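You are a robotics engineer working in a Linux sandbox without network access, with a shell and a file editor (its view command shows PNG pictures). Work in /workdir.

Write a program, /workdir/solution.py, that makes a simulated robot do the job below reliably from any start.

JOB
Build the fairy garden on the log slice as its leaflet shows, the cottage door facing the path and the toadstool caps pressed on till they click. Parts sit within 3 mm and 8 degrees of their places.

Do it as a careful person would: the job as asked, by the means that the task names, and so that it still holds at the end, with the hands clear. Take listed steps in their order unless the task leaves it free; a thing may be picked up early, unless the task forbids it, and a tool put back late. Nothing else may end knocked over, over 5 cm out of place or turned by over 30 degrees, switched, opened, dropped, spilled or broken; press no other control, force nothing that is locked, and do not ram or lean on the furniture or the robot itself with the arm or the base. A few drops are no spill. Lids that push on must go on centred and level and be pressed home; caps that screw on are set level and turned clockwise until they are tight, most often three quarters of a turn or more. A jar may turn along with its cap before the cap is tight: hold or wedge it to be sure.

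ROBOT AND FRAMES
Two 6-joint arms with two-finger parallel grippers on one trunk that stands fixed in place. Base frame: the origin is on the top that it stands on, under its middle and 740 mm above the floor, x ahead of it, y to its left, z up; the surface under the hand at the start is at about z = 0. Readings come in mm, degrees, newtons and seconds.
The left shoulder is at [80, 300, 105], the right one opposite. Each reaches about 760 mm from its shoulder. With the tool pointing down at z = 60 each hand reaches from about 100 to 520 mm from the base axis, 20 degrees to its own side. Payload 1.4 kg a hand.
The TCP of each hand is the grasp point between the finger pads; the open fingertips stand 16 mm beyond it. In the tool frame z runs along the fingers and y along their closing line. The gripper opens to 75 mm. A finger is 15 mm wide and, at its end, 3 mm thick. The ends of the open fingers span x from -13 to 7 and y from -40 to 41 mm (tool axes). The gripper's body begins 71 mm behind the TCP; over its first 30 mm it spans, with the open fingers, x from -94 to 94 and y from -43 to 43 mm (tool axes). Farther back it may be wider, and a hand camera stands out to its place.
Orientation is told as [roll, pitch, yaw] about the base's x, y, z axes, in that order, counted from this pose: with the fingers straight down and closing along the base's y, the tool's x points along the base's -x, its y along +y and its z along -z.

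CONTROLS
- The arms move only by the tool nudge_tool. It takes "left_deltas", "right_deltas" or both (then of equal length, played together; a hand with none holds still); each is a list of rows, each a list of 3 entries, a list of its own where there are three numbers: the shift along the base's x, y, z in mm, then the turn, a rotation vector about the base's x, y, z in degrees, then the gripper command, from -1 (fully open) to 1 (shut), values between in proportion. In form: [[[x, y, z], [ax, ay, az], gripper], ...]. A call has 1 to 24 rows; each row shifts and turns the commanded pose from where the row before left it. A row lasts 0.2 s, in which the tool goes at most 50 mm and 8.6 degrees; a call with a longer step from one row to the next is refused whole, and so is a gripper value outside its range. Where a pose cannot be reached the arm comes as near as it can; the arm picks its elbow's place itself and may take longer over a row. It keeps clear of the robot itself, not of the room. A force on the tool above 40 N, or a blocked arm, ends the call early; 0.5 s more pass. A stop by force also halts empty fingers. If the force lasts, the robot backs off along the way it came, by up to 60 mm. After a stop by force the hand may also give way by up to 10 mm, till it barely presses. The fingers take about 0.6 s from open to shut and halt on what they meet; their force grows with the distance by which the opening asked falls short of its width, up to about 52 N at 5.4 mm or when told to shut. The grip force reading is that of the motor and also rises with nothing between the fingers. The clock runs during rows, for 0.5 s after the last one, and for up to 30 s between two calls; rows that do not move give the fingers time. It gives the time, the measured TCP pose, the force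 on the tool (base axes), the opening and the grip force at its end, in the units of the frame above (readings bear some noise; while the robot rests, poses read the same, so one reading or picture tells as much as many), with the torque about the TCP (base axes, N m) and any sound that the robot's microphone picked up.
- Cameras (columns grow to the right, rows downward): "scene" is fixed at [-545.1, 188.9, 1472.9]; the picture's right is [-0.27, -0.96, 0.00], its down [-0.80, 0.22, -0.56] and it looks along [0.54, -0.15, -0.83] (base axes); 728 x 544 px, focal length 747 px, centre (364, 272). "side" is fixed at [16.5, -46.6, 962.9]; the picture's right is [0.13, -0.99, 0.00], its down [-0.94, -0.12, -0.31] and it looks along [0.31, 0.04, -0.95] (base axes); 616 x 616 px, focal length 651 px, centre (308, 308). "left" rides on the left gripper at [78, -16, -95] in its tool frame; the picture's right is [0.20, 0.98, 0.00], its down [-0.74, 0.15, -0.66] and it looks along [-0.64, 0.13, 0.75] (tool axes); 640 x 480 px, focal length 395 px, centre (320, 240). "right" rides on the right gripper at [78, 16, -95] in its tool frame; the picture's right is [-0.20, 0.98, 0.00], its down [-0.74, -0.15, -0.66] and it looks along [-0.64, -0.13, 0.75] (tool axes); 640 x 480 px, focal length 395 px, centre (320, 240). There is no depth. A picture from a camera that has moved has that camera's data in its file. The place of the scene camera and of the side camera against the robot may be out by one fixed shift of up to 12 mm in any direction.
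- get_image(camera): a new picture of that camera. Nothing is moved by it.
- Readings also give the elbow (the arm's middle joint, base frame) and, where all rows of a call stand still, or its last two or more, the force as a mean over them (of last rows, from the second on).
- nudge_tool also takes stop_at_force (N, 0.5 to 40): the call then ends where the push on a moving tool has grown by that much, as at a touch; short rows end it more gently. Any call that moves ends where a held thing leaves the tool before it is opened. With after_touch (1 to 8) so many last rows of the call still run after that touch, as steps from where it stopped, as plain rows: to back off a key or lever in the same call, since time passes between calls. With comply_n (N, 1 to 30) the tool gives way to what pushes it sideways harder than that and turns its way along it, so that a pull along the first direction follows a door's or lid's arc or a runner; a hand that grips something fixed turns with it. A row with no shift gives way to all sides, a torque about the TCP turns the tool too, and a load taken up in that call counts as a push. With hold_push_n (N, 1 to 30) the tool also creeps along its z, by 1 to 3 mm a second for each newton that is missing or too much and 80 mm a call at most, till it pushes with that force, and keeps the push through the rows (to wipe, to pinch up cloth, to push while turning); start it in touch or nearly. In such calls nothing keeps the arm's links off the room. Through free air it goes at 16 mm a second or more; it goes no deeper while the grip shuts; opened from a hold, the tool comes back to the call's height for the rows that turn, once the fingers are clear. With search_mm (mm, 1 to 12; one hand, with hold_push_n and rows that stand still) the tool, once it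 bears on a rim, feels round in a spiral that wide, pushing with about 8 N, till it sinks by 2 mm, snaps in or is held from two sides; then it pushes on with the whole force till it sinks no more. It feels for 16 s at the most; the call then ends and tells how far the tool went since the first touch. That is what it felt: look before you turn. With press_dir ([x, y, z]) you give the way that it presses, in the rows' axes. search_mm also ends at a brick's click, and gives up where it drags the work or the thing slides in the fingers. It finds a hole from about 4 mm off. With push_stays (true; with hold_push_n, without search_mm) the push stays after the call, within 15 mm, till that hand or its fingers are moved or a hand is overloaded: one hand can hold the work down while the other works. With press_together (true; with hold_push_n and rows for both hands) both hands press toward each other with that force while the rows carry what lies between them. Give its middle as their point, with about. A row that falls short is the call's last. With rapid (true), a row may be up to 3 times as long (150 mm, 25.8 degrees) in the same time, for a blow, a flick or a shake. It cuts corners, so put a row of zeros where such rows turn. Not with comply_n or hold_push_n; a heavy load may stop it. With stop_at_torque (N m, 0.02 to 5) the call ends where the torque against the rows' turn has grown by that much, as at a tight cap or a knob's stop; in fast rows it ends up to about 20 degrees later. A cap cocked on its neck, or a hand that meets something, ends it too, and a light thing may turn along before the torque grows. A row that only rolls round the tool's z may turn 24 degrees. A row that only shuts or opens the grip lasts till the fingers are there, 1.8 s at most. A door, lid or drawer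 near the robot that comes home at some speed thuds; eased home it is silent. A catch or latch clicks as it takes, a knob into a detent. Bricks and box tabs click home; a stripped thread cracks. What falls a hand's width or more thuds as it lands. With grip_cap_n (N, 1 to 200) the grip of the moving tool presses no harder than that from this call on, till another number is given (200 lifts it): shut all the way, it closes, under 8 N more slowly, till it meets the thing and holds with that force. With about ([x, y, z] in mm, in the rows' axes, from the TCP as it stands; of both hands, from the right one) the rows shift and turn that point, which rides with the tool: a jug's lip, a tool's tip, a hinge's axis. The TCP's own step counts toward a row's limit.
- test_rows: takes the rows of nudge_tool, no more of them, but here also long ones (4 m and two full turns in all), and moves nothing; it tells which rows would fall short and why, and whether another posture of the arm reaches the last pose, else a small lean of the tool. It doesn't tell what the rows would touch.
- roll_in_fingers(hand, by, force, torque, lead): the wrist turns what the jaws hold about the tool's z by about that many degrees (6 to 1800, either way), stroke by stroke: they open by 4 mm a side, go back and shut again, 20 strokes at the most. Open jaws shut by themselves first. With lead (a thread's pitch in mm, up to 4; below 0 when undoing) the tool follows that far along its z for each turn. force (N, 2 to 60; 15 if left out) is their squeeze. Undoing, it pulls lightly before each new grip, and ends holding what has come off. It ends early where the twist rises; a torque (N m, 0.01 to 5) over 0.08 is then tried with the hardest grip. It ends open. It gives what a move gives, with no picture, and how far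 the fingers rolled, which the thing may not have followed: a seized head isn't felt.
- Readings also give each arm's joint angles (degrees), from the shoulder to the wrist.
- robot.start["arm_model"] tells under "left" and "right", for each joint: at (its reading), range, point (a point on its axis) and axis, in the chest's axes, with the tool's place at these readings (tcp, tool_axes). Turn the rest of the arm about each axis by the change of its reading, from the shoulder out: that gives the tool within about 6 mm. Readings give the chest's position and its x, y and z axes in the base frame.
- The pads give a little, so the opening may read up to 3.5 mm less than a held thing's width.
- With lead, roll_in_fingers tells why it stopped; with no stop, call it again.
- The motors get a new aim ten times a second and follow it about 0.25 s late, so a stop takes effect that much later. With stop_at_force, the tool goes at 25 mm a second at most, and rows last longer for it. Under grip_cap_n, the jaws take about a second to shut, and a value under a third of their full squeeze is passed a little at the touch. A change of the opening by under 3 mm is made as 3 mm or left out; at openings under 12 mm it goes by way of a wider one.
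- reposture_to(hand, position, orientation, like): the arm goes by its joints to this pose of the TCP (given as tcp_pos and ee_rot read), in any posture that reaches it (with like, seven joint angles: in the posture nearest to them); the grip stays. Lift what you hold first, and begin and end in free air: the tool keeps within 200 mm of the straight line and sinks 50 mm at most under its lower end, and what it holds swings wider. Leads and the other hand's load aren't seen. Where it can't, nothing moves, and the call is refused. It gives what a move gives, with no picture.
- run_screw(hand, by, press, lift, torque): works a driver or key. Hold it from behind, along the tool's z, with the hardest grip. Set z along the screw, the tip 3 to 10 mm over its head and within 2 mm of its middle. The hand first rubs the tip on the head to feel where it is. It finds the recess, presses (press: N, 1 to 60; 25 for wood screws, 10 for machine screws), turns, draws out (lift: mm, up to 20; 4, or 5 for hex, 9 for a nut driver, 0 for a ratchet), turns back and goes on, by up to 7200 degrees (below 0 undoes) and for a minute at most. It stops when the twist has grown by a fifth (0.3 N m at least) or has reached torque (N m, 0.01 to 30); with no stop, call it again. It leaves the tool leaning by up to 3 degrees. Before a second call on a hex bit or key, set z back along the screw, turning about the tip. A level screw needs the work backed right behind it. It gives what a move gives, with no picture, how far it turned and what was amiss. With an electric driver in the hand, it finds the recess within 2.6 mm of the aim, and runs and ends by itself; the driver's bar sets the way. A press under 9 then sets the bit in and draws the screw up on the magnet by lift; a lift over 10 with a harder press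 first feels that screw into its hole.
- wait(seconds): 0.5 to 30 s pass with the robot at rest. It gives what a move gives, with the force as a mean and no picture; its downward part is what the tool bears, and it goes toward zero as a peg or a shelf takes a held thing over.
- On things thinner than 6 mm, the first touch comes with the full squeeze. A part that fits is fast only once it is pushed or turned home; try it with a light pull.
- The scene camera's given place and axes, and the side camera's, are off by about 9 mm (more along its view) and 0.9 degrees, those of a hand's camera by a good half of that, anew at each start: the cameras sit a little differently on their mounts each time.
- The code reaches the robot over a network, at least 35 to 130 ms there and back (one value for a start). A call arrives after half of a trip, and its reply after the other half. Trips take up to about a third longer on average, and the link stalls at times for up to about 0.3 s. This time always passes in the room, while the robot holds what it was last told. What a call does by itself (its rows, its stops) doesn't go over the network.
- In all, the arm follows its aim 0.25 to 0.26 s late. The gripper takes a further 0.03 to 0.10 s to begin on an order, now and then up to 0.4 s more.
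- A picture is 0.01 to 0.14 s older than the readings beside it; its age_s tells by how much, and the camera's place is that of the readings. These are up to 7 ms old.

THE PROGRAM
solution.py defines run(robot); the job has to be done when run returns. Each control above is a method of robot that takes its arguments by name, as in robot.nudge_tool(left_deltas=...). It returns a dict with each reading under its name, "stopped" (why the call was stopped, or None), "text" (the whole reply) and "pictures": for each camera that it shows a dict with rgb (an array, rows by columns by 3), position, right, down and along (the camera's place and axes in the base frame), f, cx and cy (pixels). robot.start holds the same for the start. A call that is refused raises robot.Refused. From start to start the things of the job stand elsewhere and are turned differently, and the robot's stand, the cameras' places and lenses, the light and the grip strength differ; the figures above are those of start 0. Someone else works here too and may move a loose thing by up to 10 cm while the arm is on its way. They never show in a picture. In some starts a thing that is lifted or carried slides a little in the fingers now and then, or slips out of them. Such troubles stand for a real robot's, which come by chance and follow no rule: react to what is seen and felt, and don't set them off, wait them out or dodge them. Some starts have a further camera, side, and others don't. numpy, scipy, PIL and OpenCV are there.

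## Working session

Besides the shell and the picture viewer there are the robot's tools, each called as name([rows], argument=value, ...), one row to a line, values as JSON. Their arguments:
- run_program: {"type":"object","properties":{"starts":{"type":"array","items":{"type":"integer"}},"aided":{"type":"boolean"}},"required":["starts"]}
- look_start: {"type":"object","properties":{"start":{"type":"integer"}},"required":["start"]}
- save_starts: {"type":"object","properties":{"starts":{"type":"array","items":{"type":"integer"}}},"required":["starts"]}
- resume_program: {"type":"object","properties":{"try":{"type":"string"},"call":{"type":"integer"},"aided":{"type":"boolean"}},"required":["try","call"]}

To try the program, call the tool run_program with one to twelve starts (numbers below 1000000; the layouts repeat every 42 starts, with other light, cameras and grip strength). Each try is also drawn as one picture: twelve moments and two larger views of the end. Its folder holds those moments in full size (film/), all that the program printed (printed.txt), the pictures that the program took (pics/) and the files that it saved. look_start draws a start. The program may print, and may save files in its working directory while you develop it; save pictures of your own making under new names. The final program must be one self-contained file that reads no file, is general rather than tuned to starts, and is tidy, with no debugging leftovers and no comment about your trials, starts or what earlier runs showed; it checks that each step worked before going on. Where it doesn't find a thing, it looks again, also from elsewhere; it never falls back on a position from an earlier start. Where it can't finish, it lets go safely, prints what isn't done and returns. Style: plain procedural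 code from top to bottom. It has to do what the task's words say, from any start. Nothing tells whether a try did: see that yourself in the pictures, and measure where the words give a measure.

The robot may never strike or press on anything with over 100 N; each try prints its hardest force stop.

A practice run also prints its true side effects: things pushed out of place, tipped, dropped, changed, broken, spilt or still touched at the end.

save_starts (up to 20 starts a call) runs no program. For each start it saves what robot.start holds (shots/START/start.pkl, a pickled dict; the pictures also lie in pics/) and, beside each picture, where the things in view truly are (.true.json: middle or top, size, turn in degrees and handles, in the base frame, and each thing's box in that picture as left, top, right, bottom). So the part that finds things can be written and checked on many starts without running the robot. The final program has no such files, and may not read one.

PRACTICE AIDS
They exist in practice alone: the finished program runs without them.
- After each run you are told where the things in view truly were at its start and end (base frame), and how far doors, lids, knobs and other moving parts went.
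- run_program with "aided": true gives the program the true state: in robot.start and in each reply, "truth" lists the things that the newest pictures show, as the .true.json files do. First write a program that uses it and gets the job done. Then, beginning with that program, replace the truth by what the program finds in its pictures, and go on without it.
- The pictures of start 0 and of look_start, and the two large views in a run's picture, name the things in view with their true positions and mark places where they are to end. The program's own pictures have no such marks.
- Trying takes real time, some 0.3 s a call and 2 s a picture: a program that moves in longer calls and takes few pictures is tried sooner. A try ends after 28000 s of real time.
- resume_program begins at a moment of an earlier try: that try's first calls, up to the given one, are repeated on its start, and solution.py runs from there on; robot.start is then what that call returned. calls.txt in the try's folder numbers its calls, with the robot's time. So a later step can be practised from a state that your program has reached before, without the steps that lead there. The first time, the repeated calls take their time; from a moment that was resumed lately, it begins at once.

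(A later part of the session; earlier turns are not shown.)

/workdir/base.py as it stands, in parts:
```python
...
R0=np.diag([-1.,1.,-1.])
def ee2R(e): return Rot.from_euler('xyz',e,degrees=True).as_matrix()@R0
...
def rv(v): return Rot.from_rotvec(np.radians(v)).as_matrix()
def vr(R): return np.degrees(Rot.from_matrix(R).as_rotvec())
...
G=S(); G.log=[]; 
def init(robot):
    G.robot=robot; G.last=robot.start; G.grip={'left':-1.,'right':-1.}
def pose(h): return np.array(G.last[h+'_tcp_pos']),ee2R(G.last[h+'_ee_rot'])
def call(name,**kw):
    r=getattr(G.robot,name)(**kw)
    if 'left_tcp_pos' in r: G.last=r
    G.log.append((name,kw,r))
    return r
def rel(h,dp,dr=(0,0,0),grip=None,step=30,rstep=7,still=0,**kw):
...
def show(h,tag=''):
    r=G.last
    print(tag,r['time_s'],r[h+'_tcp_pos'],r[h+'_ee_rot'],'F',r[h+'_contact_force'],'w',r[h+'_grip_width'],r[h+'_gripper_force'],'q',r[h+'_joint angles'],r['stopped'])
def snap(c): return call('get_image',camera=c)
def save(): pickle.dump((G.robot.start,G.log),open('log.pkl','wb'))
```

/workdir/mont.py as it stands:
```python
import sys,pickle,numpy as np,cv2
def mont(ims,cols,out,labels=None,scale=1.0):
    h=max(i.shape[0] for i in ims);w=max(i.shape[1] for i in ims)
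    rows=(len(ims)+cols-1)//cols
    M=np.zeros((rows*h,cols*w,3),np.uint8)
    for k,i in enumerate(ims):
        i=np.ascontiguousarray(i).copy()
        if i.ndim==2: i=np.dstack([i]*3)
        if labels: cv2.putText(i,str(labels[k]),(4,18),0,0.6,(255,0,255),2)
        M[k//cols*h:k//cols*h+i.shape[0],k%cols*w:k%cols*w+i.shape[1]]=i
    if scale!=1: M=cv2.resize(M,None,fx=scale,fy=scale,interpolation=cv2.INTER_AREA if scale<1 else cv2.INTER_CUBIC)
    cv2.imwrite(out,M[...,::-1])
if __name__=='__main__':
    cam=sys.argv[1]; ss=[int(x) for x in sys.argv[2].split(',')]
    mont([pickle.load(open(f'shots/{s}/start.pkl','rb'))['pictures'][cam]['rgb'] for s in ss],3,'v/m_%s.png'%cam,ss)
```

View /workdir/v/a.png

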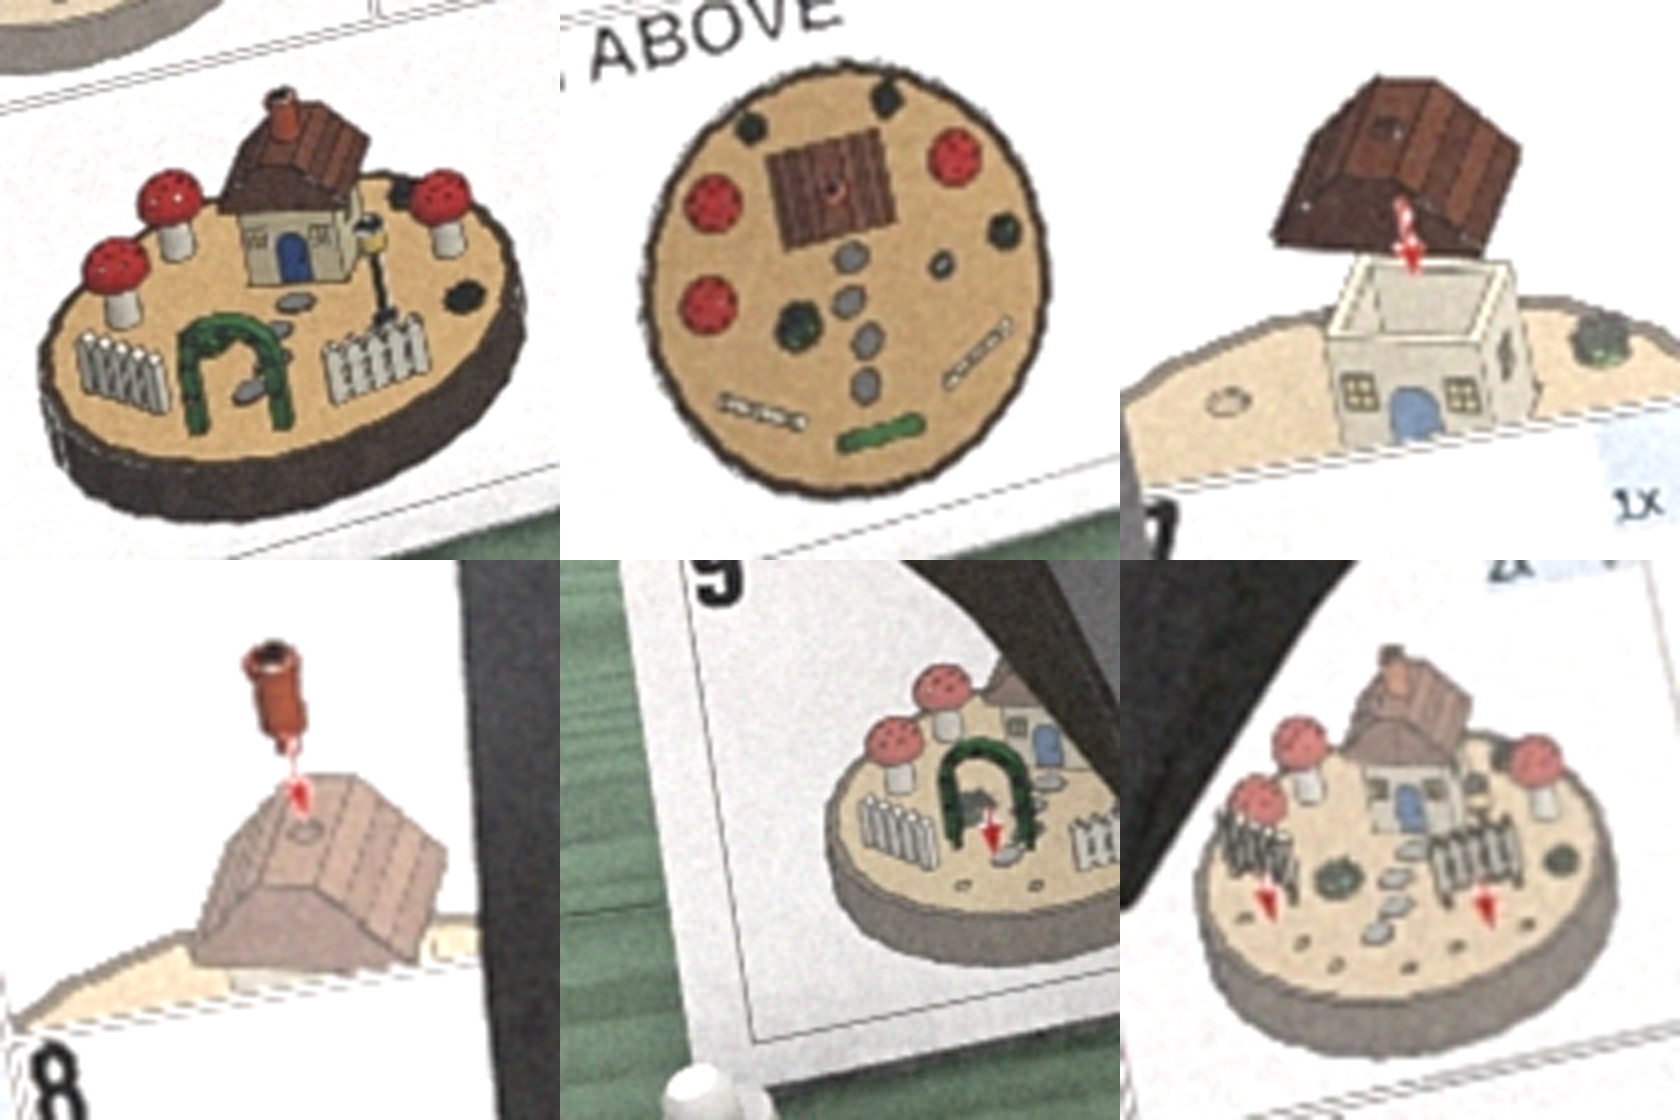

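```bash
cd /workdir; cat > fitfk.py <<'E'
import pickle,numpy as np
from base import *
from scipy.optimize import least_squares
D=[]
for s in range(60):
    st=pickle.load(open(f'shots/{s}/start.pkl','rb'))
    for h in('left','right'): D.append((h,st[h+'_joint angles'],st[h+'_tcp_pos'],st[h+'_ee_rot']))
s,l=pickle.load(open('runs/005_start23/log.pkl','rb'))
for n,k,r in l:
    if 'right_tcp_pos' in r: h='right';D.append((h,r[h+'_joint angles'],r[h+'_tcp_pos'],r[h+'_ee_rot']))
def fk(h,q,P):
    sg=1 if h=='left' else -1
    a,l1,l2,d3,l3,tx,tz,z0=P
    q=np.radians(q)
    R=rv([0,0,-sg*np.degrees(q[0])]); p=np.array([60,300*sg,z0])+R@[a,0,0]
    R=R@rv([0,np.degrees(q[1]),0]); p=p+R@[0,0,l1]
    R=R@rv([0,np.degrees(q[3]),0]); p=p+R@[d3,0,l2]
    R=R@rv([0,np.degrees(q[4]),0]); p=p+R@[0,0,l3]
    R=R@rv([-sg*(np.degrees(q[5])-90),0,0])
    R=R@rv([0,0,-sg*np.degrees(q[6])])
    p=p+R@[tx,0,tz]
    return p,R
def res(P):
    o=[]
    for h,q,p,e in D:
        a,R=fk(h,q,P); o+=list(a-p)+list(vr(R@ee2R(e).T)*3)
    return np.array(o)
r=least_squares(res,[20,264,245,-60,74,44,166,105]); print(r.x); print(np.abs(r.fun.reshape(-1,6)).max(0),r.fun.reshape(-1,6).std(0),r.fun.reshape(-1,6).mean(0))
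E
python3 fitfk.py; python3 -c "
import pickle,numpy as np
for s in (0,1,2,3):
  st=pickle.load(open(f'/workdir/shots/{s}/start.pkl','rb'))
  for h in('left','right'):
    P=np.array(st['arm_model'][h]['point']); print(np.linalg.norm(np.diff(P,axis=0),axis=1).round(1), st['arm_model'][h]['range'])
"
```

```text
[ 19.94890047 264.4921432  244.84624752 -60.47035479  74.90183442
  44.05946934 165.87568459 104.58803487]
[0.58006494 0.52276077 0.68096703 0.27689342 0.38005264 0.3110071 ] [0.20916257 0.2133796  0.22584776 0.08501948 0.17895744 0.14545253] [ 1.00920974e-03 -3.34488081e-02 -2.13093569e-09  1.04463649e-03
  1.42606568e-02 -9.39032890e-03]
[ 45.5   0.  264.1 252.2  83.9  52.9] [[-148.0, 173.0], [-88.0, 118.0], [0.0, 0.0], [2.0, 175.0], [-88.0, 88.0], [2.0, 178.0], [-118.0, 118.0]]
[ 45.5   0.  264.  252.2  83.9  53. ] [[-148.0, 173.0], [-88.0, 118.0], [0.0, 0.0], [2.0, 175.0], [-88.0, 88.0], [2.0, 178.0], [-118.0, 118.0]]
[ 45.5   0.  264.1 252.3  83.8  53.1] [[-148.0, 173.0], [-88.0, 118.0], [0.0, 0.0], [2.0, 175.0], [-88.0, 88.0], [2.0, 178.0], [-118.0, 118.0]]
[ 45.5   0.  264.  252.2  83.9  53. ] [[-148.0, 173.0], [-88.0, 118.0], [0.0, 0.0], [2.0, 175.0], [-88.0, 88.0], [2.0, 178.0], [-118.0, 118.0]]
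[ 45.5   0.  264.1 252.2  83.9  52.9] [[-148.0, 173.0], [-88.0, 118.0], [0.0, 0.0], [2.0, 175.0], [-88.0, 88.0], [2.0, 178.0], [-118.0, 118.0]]
[ 45.5   0.  264.  252.2  83.9  52.9] [[-148.0, 173.0], [-88.0, 118.0], [0.0, 0.0], [2.0, 175.0], [-88.0, 88.0], [2.0, 178.0], [-118.0, 118.0]]
[ 45.5   0.  264.1 252.3  83.8  53. ] [[-148.0, 173.0], [-88.0, 118.0], [0.0, 0.0], [2.0, 175.0], [-88.0, 88.0], [2.0, 178.0], [-118.0, 118.0]]
[ 45.5   0.  264.  252.2  83.9  53. ] [[-148.0, 173.0], [-88.0, 118.0], [0.0, 0.0], [2.0, 175.0], [-88.0, 88.0], [2.0, 178.0], [-118.0, 118.0]]
```

```bash
cd /workdir; cat >> base.py <<'E'
LO=np.array([-148,-88,2,-88,2,-118.]);HI=np.array([173,118,175,88,178,118.])
SG={'left':1,'right':-1}
def Rx(a): c,s=np.cos(a),np.sin(a); return np.array([[1,0,0],[0,c,-s],[0,s,c]])
def Ry(a): c,s=np.cos(a),np.sin(a); return np.array([[c,0,s],[0,1,0],[-s,0,c]])
def Rz(a): c,s=np.cos(a),np.sin(a); return np.array([[c,-s,0],[s,c,0],[0,0,1]])
L3=74.5;TX=44.;TZ=166.
def fk(h,q):
    sg=SG[h]; q=np.radians(q)
    R=Rz(-sg*q[0]); p=np.array([60,300.*sg,105])+R@[20,0,0]
    R=R@Ry(q[1]); p=p+R@[0,0,264]
    R=R@Ry(q[2]); p=p+R@[-60,0,245]
    R=R@Ry(q[3]); p=p+R@[0,0,L3]
    R=R@Rx(-sg*(q[4]-np.pi/2))@Rz(-sg*q[5])
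    return p+R@[TX,0,TZ],R
def ik(h,p,R):
    sg=SG[h]
    W=np.array(p)-R@[TX,0,TZ]-[60,300*sg,105]
    az=np.arctan2(W[1],W[0]); r=np.hypot(W[0],W[1])-20
    M=Rz(-az)@R; z=M[:,2]
    th=np.arctan2(z[0],z[2])%(2*np.pi); b=-np.arcsin(np.clip(z[1],-1,1))
    N=Rx(-b)@Ry(-th)@M; g=np.arctan2(N[1,0],N[0,0])
    u,v=r-L3*np.sin(th),W[2]-L3*np.cos(th)
    l2=np.hypot(60,245); c=(u*u+v*v-264**2-l2**2)/(2*264*l2)
    if abs(c)>1: return None
    e=np.arccos(c); q2=np.arctan2(u,v)-np.arctan2(l2*np.sin(e),264+l2*c); q3=e+np.arctan2(60,245)
    return np.degrees([-sg*az,q2,q3,th-q2-q3,np.pi/2-sg*b,-sg*g])
def ok(h,p,R,m=2):
    q=ik(h,p,R); return q is not None and (q>LO+m).all() and (q<HI-m).all()
def qof(r,h): q=r[h+'_joint angles']; return np.array(q[:2]+q[3:])
E
python3 - <<'E'
from base import *
st=pickle.load(open('shots/1/start.pkl','rb'))
for h in SG:
    print(qof(st,h), ik(h,st[h+'_tcp_pos'],ee2R(st[h+'_ee_rot'])).round(1), fk(h,qof(st,h))[0]-st[h+'_tcp_pos'])
# max height / reach by lean
for yaw in (0,90):
 for lean in (0,5,10,20,30):
  o=[]
  for r in range(50,660,50):
    zs=[z for z in range(0,400,5) if ok('left',[60+r,300,z],ee2R([0,-lean,0])@Rz(np.radians(yaw)),0)]
    o.append(f'{r}:{min(zs)}-{max(zs)}' if zs else f'{r}:-')
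  print(yaw,lean,' '.join(o))
E
cat > rect.py <<'E'
import pickle,json,glob,numpy as np,cv2
from base import *
acc=[]
for s in range(60):
    st=pickle.load(open(f'shots/{s}/start.pkl','rb')); P=st['pictures']['side']
    t=[t for t in json.load(open(f'shots/{s}/pics/000_side.true.json'))['things'] if t['name']=='log slice']
    if not t: continue
    t=t[0]
    g=np.arange(-150,150,0.5); X,Y=np.meshgrid(g,-g)
    L=np.stack([X,Y,0*X],-1)@Rz(np.radians(t['yaw'])).T+[t['centre'][0],t['centre'][1],30]-P['position']
    z=L@P['along']; u=L@P['right']/z*P['f']+P['cx']; v=L@P['down']/z*P['f']+P['cy']
    acc.append(cv2.remap(P['rgb'],u.astype('f'),v.astype('f'),cv2.INTER_CUBIC))
from mont import mont
mont([acc[i] for i in (0,1,4,6,9,12)],3,'v/a.png',scale=.7)
E
python3 rect.py
```

```text
[-51.5   3.  101.6  74.9  90.6 -51.5] [-51.5   3.1 101.6  74.9  90.6 -51.5] [-0.19619765  0.07082654  0.18356788]
[  0.5 -20.7 110.6  61.5  89.9  -0.2] [  0.5 -20.8 110.7  61.6  89.9  -0.2] [ 0.56129813  0.10093942 -0.03249419]
0 0 50:0-115 100:0-145 150:0-165 200:0-175 250:0-175 300:0-165 350:0-145 400:0-110 450:0-50 500:- 550:- 600:- 650:-
0 5 50:0-115 100:0-155 150:0-180 200:0-195 250:0-195 300:0-190 350:0-170 400:0-140 450:0-90 500:- 550:- 600:- 650:-
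0 10 50:0-120 100:0-165 150:0-195 200:0-210 250:0-215 300:0-210 350:0-195 400:0-170 450:0-125 500:0-45 550:- 600:- 650:-
0 20 50:0-130 100:0-190 150:0-225 200:0-245 250:0-255 300:0-255 350:0-245 400:0-225 450:0-190 500:0-135 550:0-25 600:- 650:-
0 30 50:25-150 100:0-225 150:0-265 200:0-290 250:0-300 300:0-305 350:0-295 400:0-280 450:0-250 500:0-200 550:0-130 600:0-10 650:-
90 0 50:0-85 100:0-125 150:0-155 200:0-170 250:0-175 300:0-175 350:0-165 400:0-140 450:0-100 500:0-35 550:- 600:- 650:-
90 5 50:0-85 100:0-135 150:0-165 200:0-185 250:0-200 300:0-200 350:0-190 400:0-170 450:0-140 500:0-80 550:- 600:- 650:-
90 10 50:0-80 100:0-140 150:0-180 200:0-205 250:0-220 300:0-225 350:0-215 400:0-200 450:0-170 500:0-125 550:0-30 600:- 650:-
90 20 50:0-55 100:0-155 150:0-215 200:0-245 250:0-265 300:0-270 350:0-270 400:0-260 450:0-235 500:0-195 550:0-130 600:0-5 650:-
90 30 50:0-40 100:0-135 150:0-245 200:0-290 250:0-310 300:0-325 350:0-325 400:0-315 450:0-295 500:0-260 550:0-205 600:0-125 650:-
```

View /workdir/v/a.png

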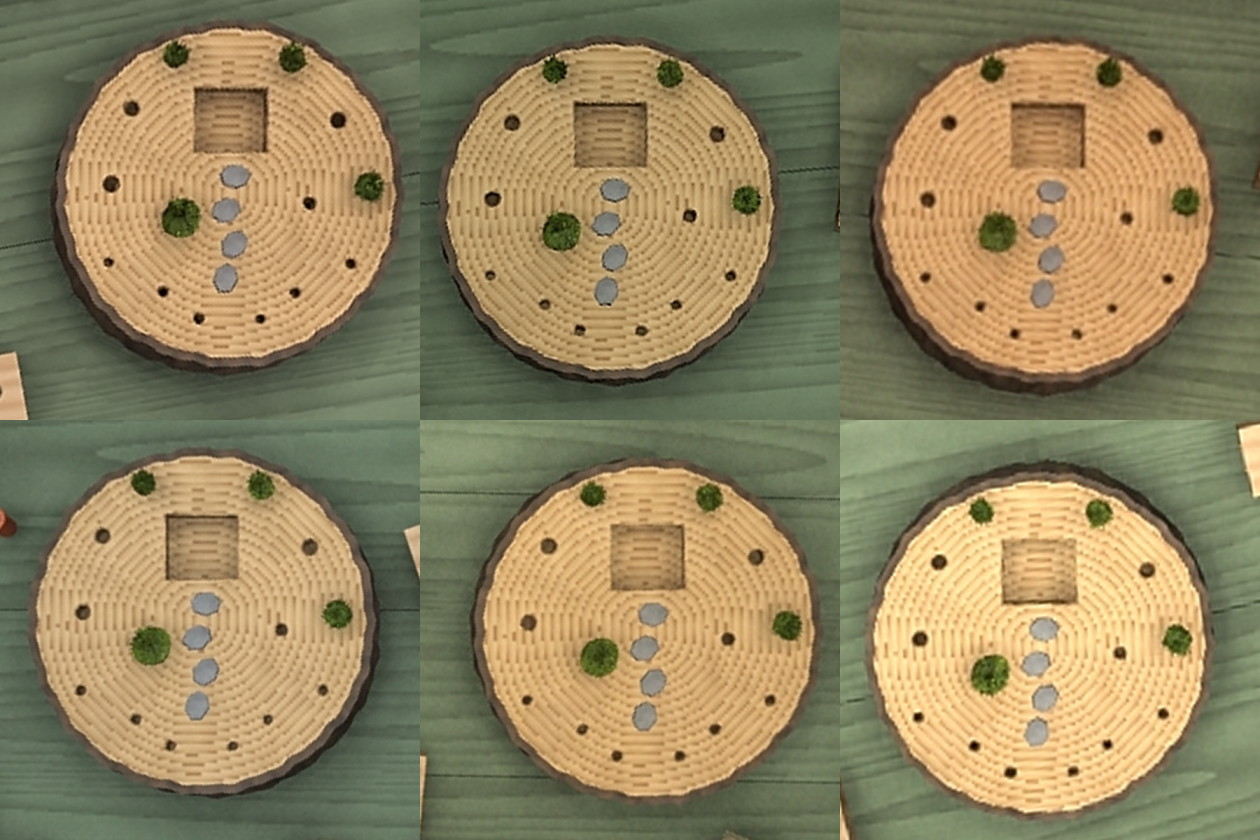

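```bash
cd /workdir; cat > e2.py <<'E'
def jgoto(h,p,R,grip=None,still=1):
    if grip is not None: G.grip[h]=grip
    q0=ik(h,*pose(h)); q1=ik(h,p,R)
    pc,Rc=pose(h); rows=[]
    n=int(max(np.abs(q1-q0).max()/5,np.linalg.norm(p-pc)/25,np.linalg.norm(vr(R@Rc.T))/6))+1
    for t in np.arange(1,n+1)/n:
        a,A=fk(h,q0+(q1-q0)*t); rows.append([list(a-pc),list(vr(A@Rc.T)),G.grip[h]]); pc,Rc=a,A
    rows+=[[[0,0,0],[0,0,0],G.grip[h]]]*still
    while rows:
        r=call('nudge_tool',**{h+'_deltas':rows[:24]}); rows=rows[24:]
        if r['stopped']: print('STOP',r['stopped']); break
    G.log[-1][1]['target']=(p,R)
def run(robot):
    init(robot)
    rng=np.random.default_rng(1)
    T={t['name']:t for t in robot.start['truth']}
    c=np.array(T['log slice']['centre'][:2]+[30.])
    for h in SG:
        jgoto(h,np.array([330,330*SG[h],190.]),ee2R([0,-15,0]))
    for h in SG:
        n=0
        while n<24:
            tgt=c+[*rng.uniform(-50,50,2),0]
            az=np.degrees(np.arctan2(c[1]-300*SG[h],c[0]-60))
            R=rv([0,0,az])@rv([rng.uniform(-10,10),rng.uniform(-25,5),0])@rv([0,0,rng.uniform(-100,100)])@R0
            d=R@Ry(np.radians(rng.uniform(10,25)))@np.array([-0.64,0.13*SG[h],0.75])
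            d=R@np.array([-np.sin(a:=np.radians(rng.uniform(22,36))),0.1*SG[h],np.cos(a)])
            cam=tgt-d*rng.uniform(190,320)
            p=cam-R@[78,-16*SG[h],-95]
            if p[2]<115 or p[0]>400 or np.hypot(*p[:2])<190 or not ok(h,p,R,4): continue
            jgoto(h,p,R); show(h); snap(h); n+=1
        if h=='left':
            jgoto(h,np.array([280,60,130.]),rv([0,0,-45])@R0); show(h,'small'); snap(h)
            for d in ([.5,0,0],[0,.5,0],[0,0,-.5],[-1,0,0],[0,-1,0],[0,0,1]):
                for k in range(6): rel(h,d); show(h,str(d))
                snap(h)
        jgoto(h,np.array([330,330*SG[h],190.]),ee2R([0,-15,0]))
    save()
E
cat base.py e2.py > solution.py
```

```text
(no output)
```

run_program(starts=[4,6], aided=true)

```text
start 4: the program ran to its end; ended at 232 s after 152 calls; force stops 0; side effects: none; picture: runs/006_start4/film.png
truly, at the start (base frame, mm): log slice middle [351.0, 27.0, 23.0], turned -84.0 degrees; fairy cottage middle [41.0, -123.0, 30.0], turned -57.0 degrees; cottage roof middle [162.0, -113.0, 19.0], turned 79.0 degrees; chimney pot middle [312.0, 220.0, 17.0], turned -80.0 degrees; toy lantern middle [230.0, 392.0, 49.0], turned -91.0 degrees; toadstool stem middle [166.0, 374.0, 8.0], turned -78.0 degrees; toadstool stem middle [241.0, 489.0, 24.0], turned 66.0 degrees; toadstool stem middle [162.0, 188.0, 24.0], turned -94.0 degrees; picket fence middle [405.0, -173.0, 31.0], turned -102.0 degrees; picket fence middle [448.0, -182.0, 31.0], turned -102.0 degrees; rose arch middle [492.0, -192.0, 50.0], turned -102.0 degrees; toadstool cap middle [123.0, -19.0, 10.0], turned 100.0 degrees; toadstool cap middle [345.0, 266.0, 10.0], turned 83.0 degrees; toadstool cap middle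 [391.0, 212.0, 10.0], turned 103.0 degrees; fence holder middle [448.0, -182.0, 10.0], turned -102.0 degrees; peg holder middle [228.0, 308.0, 10.0], turned -91.0 degrees
truly, at the end (base frame, mm): log slice middle [351.0, 27.0, 23.0], turned -84.0 degrees; fairy cottage middle [41.0, -123.0, 30.0], turned -57.0 degrees; cottage roof middle [162.0, -113.0, 19.0], turned 79.0 degrees; chimney pot middle [312.0, 220.0, 17.0], turned -80.0 degrees; toy lantern middle [230.0, 392.0, 49.0], turned -91.0 degrees; toadstool stem middle [166.0, 374.0, 8.0], turned -78.0 degrees; toadstool stem middle [241.0, 489.0, 24.0], turned 66.0 degrees; toadstool stem middle [162.0, 188.0, 24.0], turned -94.0 degrees; picket fence middle [405.0, -173.0, 31.0], turned -102.0 degrees; picket fence middle [448.0, -182.0, 31.0], turned -102.0 degrees; rose arch middle [492.0, -192.0, 50.0], turned -102.0 degrees; toadstool cap middle [123.0, -19.0, 10.0], turned 100.0 degrees; toadstool cap middle [345.0, 266.0, 10.0], turned 83.0 degrees; toadstool cap middle [391.0, 212.0, 10.0], turned 103.0 degrees; peg holder middle [228.0, 308.0, 10.0], turned -91.0 degrees; fence holder middle [448.0, -182.0, 10.0], turned -102.0 degrees
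1] w 75.0 0.0 q [39.1, 11.2, 0.0, 88.0, 58.6, 79.4, -43.2] None
 160.1 [283.7, -5.2, 147.2] [-6.5, -13.1, 55.9] F [0.7, -0.8, 0.6] w 75.0 0.1 q [55.7, 19.6, 0.0, 75.9, 71.4, 96.5, -0.1] None
 163.8 [342.3, 21.1, 152.9] [-7.3, -4.6, 122.8] F [-1.8, -2.2, -2.2] w 75.0 0.1 q [53.5, 32.8, 0.0, 55.5, 83.2, 88.3, -68.9] None
 166.6 [265.6, -81.6, 172.7] [-13.4, -16.3, 93.8] F [0.1, 0.5, 0.1] w 75.0 0.1 q [51.8, -5.3, 0.0, 99.6, 64.8, 89.4, -40.0] None
 168.6 [279.5, -18.9, 191.0] [-21.3, -7.7, 93.4] F [0.0, -1.1, -0.2] w 75.0 0.0 q [62.2, 11.1, 0.0, 79.6, 71.6, 104.2, -31.9] None
 170.6 [329.2, -9.5, 117.7] [5.1, -7.7, 89.7] F [-0.5, -0.4, 0.3] w 75.0 0.0 q [47.7, 34.6, 0.0, 60.2, 82.9, 81.0, -42.2] None
 174.8 [353.3, -0.3, 119.2] [13.5, -20.5, 4.3] F [0.2, 0.7, -0.3] w 75.0 0.1 q [42.8, 17.6, 0.0, 86.8, 51.2, 91.7, 35.7] None
 181.2 [382.7, -50.3, 154.2] [-8.0, -6.0, 125.8] F [-1.2, 0.1, -0.2] w 75.0 0.1 q [41.8, 24.2, 0.0, 68.2, 79.0, 84.9, -83.2] None
 185.8 [284.5, 19.1, 139.9] [-8.2, -11.7, 56.3] F [0.6, -0.9, 0.3] w 75.0 0.0 q [58.3, 26.1, 0.0, 68.5, 74.0, 98.6, 1.9] None
 189.0 [281.8, 30.2, 169.4] [11.1, -0.9, -6.3] F [0.9, 0.9, 1.7] w 75.0 0.0 q [48.6, 26.0, 0.0, 63.2, 81.3, 84.4, 55.2] None
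 193.0 [296.4, -83.3, 160.1] [3.8, -14.7, 56.0] F [1.7, 0.7, 0.5] w 75.0 0.1 q [40.6, 8.2, 0.0, 86.9, 71.7, 82.5, -15.0] None
 195.2 [330.6, -67.4, 137.7] [-4.3, -16.0, 86.7] F [-0.5, -0.5, -0.8] w 75.0 0.1 q [41.7, 12.2, 0.0, 87.5, 65.8, 81.9, -43.4] None
 197.6 [326.0, -28.0, 132.3] [-11.3, 4.4, 119.1] F [-2.0, -2.1, -0.4] w 75.0 0.0 q [55.5, 19.6, 0.0, 81.7, 70.5, 98.9, -64.7] None
 200.4 [317.0, -55.8, 159.0] [-12.0, -12.3, 71.9] F [0.7, -0.3, 0.0] w 75.0 0.1 q [49.2, 12.4, 0.0, 83.2, 68.4, 96.4, -22.2] None
 202.6 [333.7, 28.5, 161.7] [-5.0, -16.0, 64.8] F [-1.2, -1.4, -1.4] w 75.0 0.1 q [52.0, 31.8, 0.0, 54.8, 76.8, 91.4, -12.2] None
 206.0 [314.6, 34.8, 186.1] [16.6, -1.5, -1.4] F [0.4, 0.8, 1.3] w 75.0 0.0 q [44.3, 31.2, 0.0, 52.1, 83.6, 79.6, 46.7] None
 213.2 [370.7, -9.3, 184.5] [-15.5, 5.3, 138.7] F [-0.4, 0.2, 0.3] w 75.0 0.2 q [51.3, 21.0, 0.0, 69.0, 74.6, 95.8, -89.0] None
 220.2 [246.0, -14.3, 125.9] [-8.4, -3.9, 15.7] F [-0.4, -0.4, 0.2] w 75.0 0.0 q [56.4, 25.6, 0.0, 72.8, 84.2, 98.9, 41.2] None
 222.6 [259.9, 37.1, 166.2] [10.0, -9.0, -19.0] F [-0.8, 0.4, -1.1] w 75.0 0.1 q [55.7, 18.9, 0.0, 72.9, 76.1, 95.9, 73.2] None
 228.2 [335.9, 17.7, 126.2] [-3.4, -14.9, 91.3] F [-0.2, 0.1, 0.3] w 75.0 0.1 q [50.0, 28.7, 0.0, 67.4, 70.3, 82.8, -40.0] None

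start 6: the program ran to its end; ended at 224 s after 153 calls; force stops 0; side effects: none; picture: runs/006_start6/film.png
truly, at the start (base frame, mm): log slice middle [332.0, 40.0, 23.0], turned -90.0 degrees; fairy cottage middle [148.0, -33.0, 30.0], turned 111.0 degrees; cottage roof middle [147.0, -140.0, 19.0], turned -141.0 degrees; chimney pot middle [405.0, 189.0, 17.0], turned 147.0 degrees; toy lantern middle [201.0, 399.0, 49.0], turned -99.0 degrees; toadstool stem middle [460.0, 222.0, 24.0], turned 151.0 degrees; toadstool stem middle [461.0, 377.0, 24.0], turned 143.0 degrees; toadstool stem middle [395.0, 372.0, 24.0], turned 49.0 degrees; picket fence middle [314.0, -177.0, 31.0], turned -71.0 degrees; picket fence middle [356.0, -163.0, 31.0], turned -71.0 degrees; rose arch middle [398.0, -149.0, 50.0], turned -71.0 degrees; toadstool cap middle [289.0, 246.0, 10.0], turned -138.0 degrees; toadstool cap middle [418.0, 281.0, 10.0], turned -66.0 degrees; toadstool cap middle [156.0, 172.0, 10.0], turned -96.0 degrees; fence holder middle [356.0, -163.0, 10.0], turned -71.0 degrees; peg holder middle [188.0, 316.0, 10.0], turned -99.0 degrees
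truly, at the end (base frame, mm): log slice middle [332.0, 40.0, 23.0], turned -90.0 degrees; fairy cottage middle [148.0, -33.0, 30.0], turned 111.0 degrees; cottage roof middle [147.0, -140.0, 19.0], turned -141.0 degrees; chimney pot middle [405.0, 189.0, 17.0], turned 147.0 degrees; toy lantern middle [201.0, 399.0, 49.0], turned -99.0 degrees; toadstool stem middle [460.0, 222.0, 24.0], turned 151.0 degrees; toadstool stem middle [461.0, 377.0, 24.0], turned 143.0 degrees; toadstool stem middle [395.0, 372.0, 24.0], turned 49.0 degrees; picket fence middle [314.0, -177.0, 31.0], turned -71.0 degrees; picket fence middle [356.0, -163.0, 31.0], turned -71.0 degrees; rose arch middle [398.0, -149.0, 50.0], turned -71.0 degrees; toadstool cap middle [289.0, 246.0, 10.0], turned -138.0 degrees; toadstool cap middle [418.0, 281.0, 10.0], turned -66.0 degrees; toadstool cap middle [156.0, 172.0, 10.0], turned -96.0 degrees; peg holder middle [188.0, 316.0, 10.0], turned -99.0 degrees; fence holder middle [356.0, -163.0, 10.0], turned -71.0 degrees
w 75.1 0.0 q [58.9, 19.4, 0.0, 76.1, 71.6, 96.3, -0.2] None
 158.5 [325.7, 33.1, 152.5] [-7.3, -4.7, 125.6] F [-2.2, -2.7, -1.6] w 75.1 0.1 q [56.2, 32.3, 0.0, 56.4, 82.8, 88.2, -68.9] None
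 161.1 [252.2, -69.5, 173.0] [-13.7, -16.1, 96.7] F [1.0, 0.8, 1.3] w 75.1 0.1 q [55.5, -5.3, 0.0, 99.6, 64.7, 90.1, -39.2] None
 162.7 [266.1, -9.7, 190.5] [-21.2, -7.6, 96.8] F [-0.2, -0.9, -0.5] w 75.1 0.1 q [64.9, 10.8, 0.0, 80.1, 71.3, 104.0, -32.7] None
 164.5 [313.5, 3.7, 117.9] [5.1, -7.5, 92.4] F [-3.4, -2.1, -1.6] w 75.1 0.0 q [50.7, 34.7, 0.0, 60.1, 83.1, 81.3, -41.9] None
 168.5 [335.0, 10.8, 120.1] [13.7, -20.9, 7.2] F [0.6, 0.5, 0.7] w 75.1 0.1 q [45.7, 16.2, 0.0, 88.5, 50.5, 91.7, 35.5] None
 174.7 [366.1, -37.2, 154.2] [-8.2, -5.9, 128.7] F [-0.2, -0.3, 0.0] w 75.1 0.2 q [44.8, 22.9, 0.0, 70.0, 78.3, 85.0, -83.1] None
 179.1 [266.8, 28.1, 139.9] [-8.5, -11.3, 59.9] F [-0.3, -0.3, -0.1] w 75.1 0.0 q [61.4, 25.9, 0.0, 68.7, 74.3, 98.8, 1.5] None
 182.1 [264.2, 38.5, 166.3] [11.2, -1.1, -3.4] F [-0.5, -0.7, 0.0] w 75.1 0.1 q [51.3, 24.9, 0.0, 65.3, 79.9, 84.5, 55.2] None
 185.9 [282.8, -74.0, 162.9] [4.0, -14.7, 58.8] F [1.5, 1.3, 0.4] w 75.1 0.1 q [43.4, 7.6, 0.0, 87.1, 72.2, 82.3, -15.1] None
 187.9 [315.0, -54.5, 136.7] [-4.5, -16.0, 89.6] F [-0.2, 0.3, -0.3] w 75.1 0.0 q [45.0, 11.3, 0.0, 88.8, 65.2, 82.1, -42.9] None
 190.1 [308.2, -16.6, 133.2] [-11.1, 4.6, 122.1] F [-0.7, -0.2, 0.7] w 75.1 0.1 q [58.8, 18.9, 0.0, 82.4, 70.7, 99.0, -64.4] None
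 192.7 [300.1, -46.0, 159.2] [-11.9, -12.3, 75.1] F [-0.4, -0.1, -0.6] w 75.1 0.0 q [52.3, 11.4, 0.0, 84.4, 68.4, 96.2, -22.4] None
 194.7 [319.2, 40.5, 161.3] [-5.0, -16.0, 67.4] F [-0.8, -0.9, -0.5] w 75.1 0.1 q [54.5, 31.6, 0.0, 55.3, 76.4, 91.4, -12.4] None
 197.9 [296.3, 42.8, 186.8] [16.9, -1.6, 1.6] F [0.6, 0.7, 0.9] w 75.1 0.0 q [46.8, 29.7, 0.0, 54.5, 82.7, 79.3, 46.2] None
 204.9 [354.4, 2.9, 184.3] [-15.7, 5.5, 141.8] F [0.1, -0.2, -0.1] w 75.1 0.1 q [54.1, 19.9, 0.0, 70.7, 73.8, 95.9, -89.2] None
 211.7 [226.2, -3.5, 126.1] [-8.2, -4.4, 18.8] F [0.4, -0.8, -0.2] w 75.1 0.0 q [60.2, 24.8, 0.0, 73.7, 83.6, 99.0, 41.9] None
 213.9 [239.7, 44.1, 166.3] [10.1, -8.7, -15.8] F [-1.4, -1.0, -1.5] w 75.1 0.1 q [58.6, 18.1, 0.0, 74.1, 75.8, 95.5, 73.1] None
 219.3 [318.7, 29.8, 123.7] [-3.6, -14.7, 94.0] F [-0.4, -0.3, -0.8] w 75.1 0.1 q [53.0, 28.2, 0.0, 68.8, 69.5, 83.1, -39.8] None
 221.1 [282.5, -70.5, 171.6] [-0.5, -6.3, 67.9] F [1.4, 1.2, 0.1] w 75.1 0.0 q [47.7, 15.1, 0.0, 75.9, 82.9, 88.3, -20.0] None
```

```bash
cd /workdir; sed -n 25,61p runs/006_start4/printed.txt | cut -c1-75; python3 -c "
from mont import *
import glob
fs=sorted(glob.glob('runs/006_start4/pics/*_left.png'))[1:7]
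ims=[cv2.imread(f)[::-1,::-1,::-1] for f in fs]
mont(ims,3,'v/a.png')
"
```

```text
small 110.0 [279.9, 60.0, 130.9] [-0.3, -0.2, -44.7] F [-0.3, 0.6, -0.7] w 
[0.5, 0, 0] 111.0 [280.3, 60.0, 130.2] [-0.3, -0.1, -44.6] F [-0.5, 1.0, -0
[0.5, 0, 0] 111.9 [280.1, 60.0, 130.3] [-0.3, -0.1, -44.7] F [-0.1, 0.1, 0.
[0.5, 0, 0] 112.7 [280.6, 59.5, 130.8] [-0.3, -0.2, -44.7] F [-0.2, 0.7, -0
[0.5, 0, 0] 113.5 [280.6, 59.4, 130.8] [-0.3, -0.2, -44.7] F [-1.1, 0.2, -0
[0.5, 0, 0] 114.4 [281.5, 59.3, 130.6] [-0.3, -0.1, -44.6] F [-1.2, 1.7, -0
[0.5, 0, 0] 115.2 [281.6, 59.3, 130.7] [-0.3, -0.2, -44.6] F [-1.4, 0.8, -0
[0, 0.5, 0] 116.2 [282.2, 59.4, 131.5] [-0.3, -0.3, -44.6] F [-0.7, 0.5, 0.
[0, 0.5, 0] 117.1 [282.2, 59.4, 131.5] [-0.3, -0.3, -44.6] F [0.0, -0.8, -0
[0, 0.5, 0] 117.9 [282.5, 59.8, 131.4] [-0.3, -0.2, -44.6] F [-0.2, 0.1, 0.
[0, 0.5, 0] 118.8 [282.5, 59.8, 131.4] [-0.3, -0.2, -44.6] F [0.7, -0.9, 0.
[0, 0.5, 0] 119.6 [282.1, 61.0, 130.2] [-0.3, 0.0, -44.6] F [1.3, -2.3, 1.4
[0, 0.5, 0] 120.5 [282.0, 61.0, 130.0] [-0.3, 0.1, -44.6] F [-0.3, -0.4, 0.
[0, 0, -0.5] 121.5 [281.8, 61.5, 129.7] [-0.2, 0.1, -44.6] F [1.0, -1.5, 0.
[0, 0, -0.5] 122.3 [281.6, 61.5, 129.5] [-0.2, 0.2, -44.6] F [0.1, 0.2, 0.4
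[0, 0, -0.5] 123.1 [282.6, 62.0, 128.8] [-0.2, 0.2, -44.6] F [-0.9, 0.4, -0
[0, 0, -0.5] 124.0 [282.4, 61.9, 128.8] [-0.2, 0.2, -44.6] F [0.9, -1.6, 0.
[0, 0, -0.5] 124.9 [281.4, 61.9, 127.0] [-0.2, 0.3, -44.7] F [-0.5, 1.3, -1
[0, 0, -0.5] 125.7 [281.7, 62.2, 127.0] [-0.2, 0.3, -44.6] F [0.9, -1.0, 0.
[-1, 0, 0] 126.7 [281.5, 62.4, 127.1] [-0.2, 0.3, -44.6] F [0.5, -0.4, 1.1]
[-1, 0, 0] 127.6 [280.8, 62.3, 126.1] [-0.2, 0.3, -44.7] F [0.3, -0.6, -0.4
[-1, 0, 0] 128.4 [280.0, 62.6, 126.7] [-0.2, 0.2, -44.8] F [1.5, -0.7, 1.3]
[-1, 0, 0] 129.2 [279.5, 63.1, 126.7] [-0.2, 0.3, -44.8] F [0.6, -0.5, 0.8]
[-1, 0, 0] 130.1 [278.8, 62.7, 126.5] [-0.2, 0.3, -44.8] F [0.7, 0.7, 0.3] 
[-1, 0, 0] 130.9 [277.5, 62.0, 126.6] [-0.2, 0.3, -44.8] F [1.3, -0.6, 0.6]
[0, -1, 0] 131.9 [276.9, 61.7, 126.6] [-0.2, 0.3, -44.7] F [0.8, -0.5, -0.4
[0, -1, 0] 132.8 [276.7, 61.2, 126.9] [-0.2, 0.2, -44.7] F [0.0, -0.1, 0.3]
[0, -1, 0] 133.6 [276.6, 59.8, 127.7] [-0.3, 0.0, -44.7] F [0.4, 1.2, -0.4]
[0, -1, 0] 134.4 [277.0, 58.4, 128.1] [-0.3, -0.1, -44.7] F [-1.4, 0.7, 0.0
[0, -1, 0] 135.3 [276.6, 57.9, 128.1] [-0.3, -0.2, -44.7] F [-0.9, 0.2, -0.
[0, -1, 0] 136.1 [276.5, 56.7, 127.6] [-0.3, -0.1, -44.7] F [-1.2, 0.7, -0.
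[0, 0, 1] 137.1 [276.7, 56.7, 127.7] [-0.3, -0.1, -44.7] F [-0.3, 1.4, 0.1]
[0, 0, 1] 138.0 [276.5, 57.0, 128.6] [-0.3, -0.1, -44.7] F [-0.9, -0.1, -1.
[0, 0, 1] 138.8 [277.1, 56.1, 130.2] [-0.3, -0.2, -44.7] F [-0.2, -0.3, 0.4
[0, 0, 1] 139.7 [277.2, 56.1, 131.1] [-0.3, -0.2, -44.6] F [-0.8, 1.0, -0.6
[0, 0, 1] 140.5 [276.9, 56.4, 131.8] [-0.3, -0.1, -44.7] F [-0.9, 0.5, -0.4
[0, 0, 1] 141.3 [277.0, 56.4, 132.3] [-0.3, -0.1, -44.6] F [-0.5, 0.2, -0.4
```

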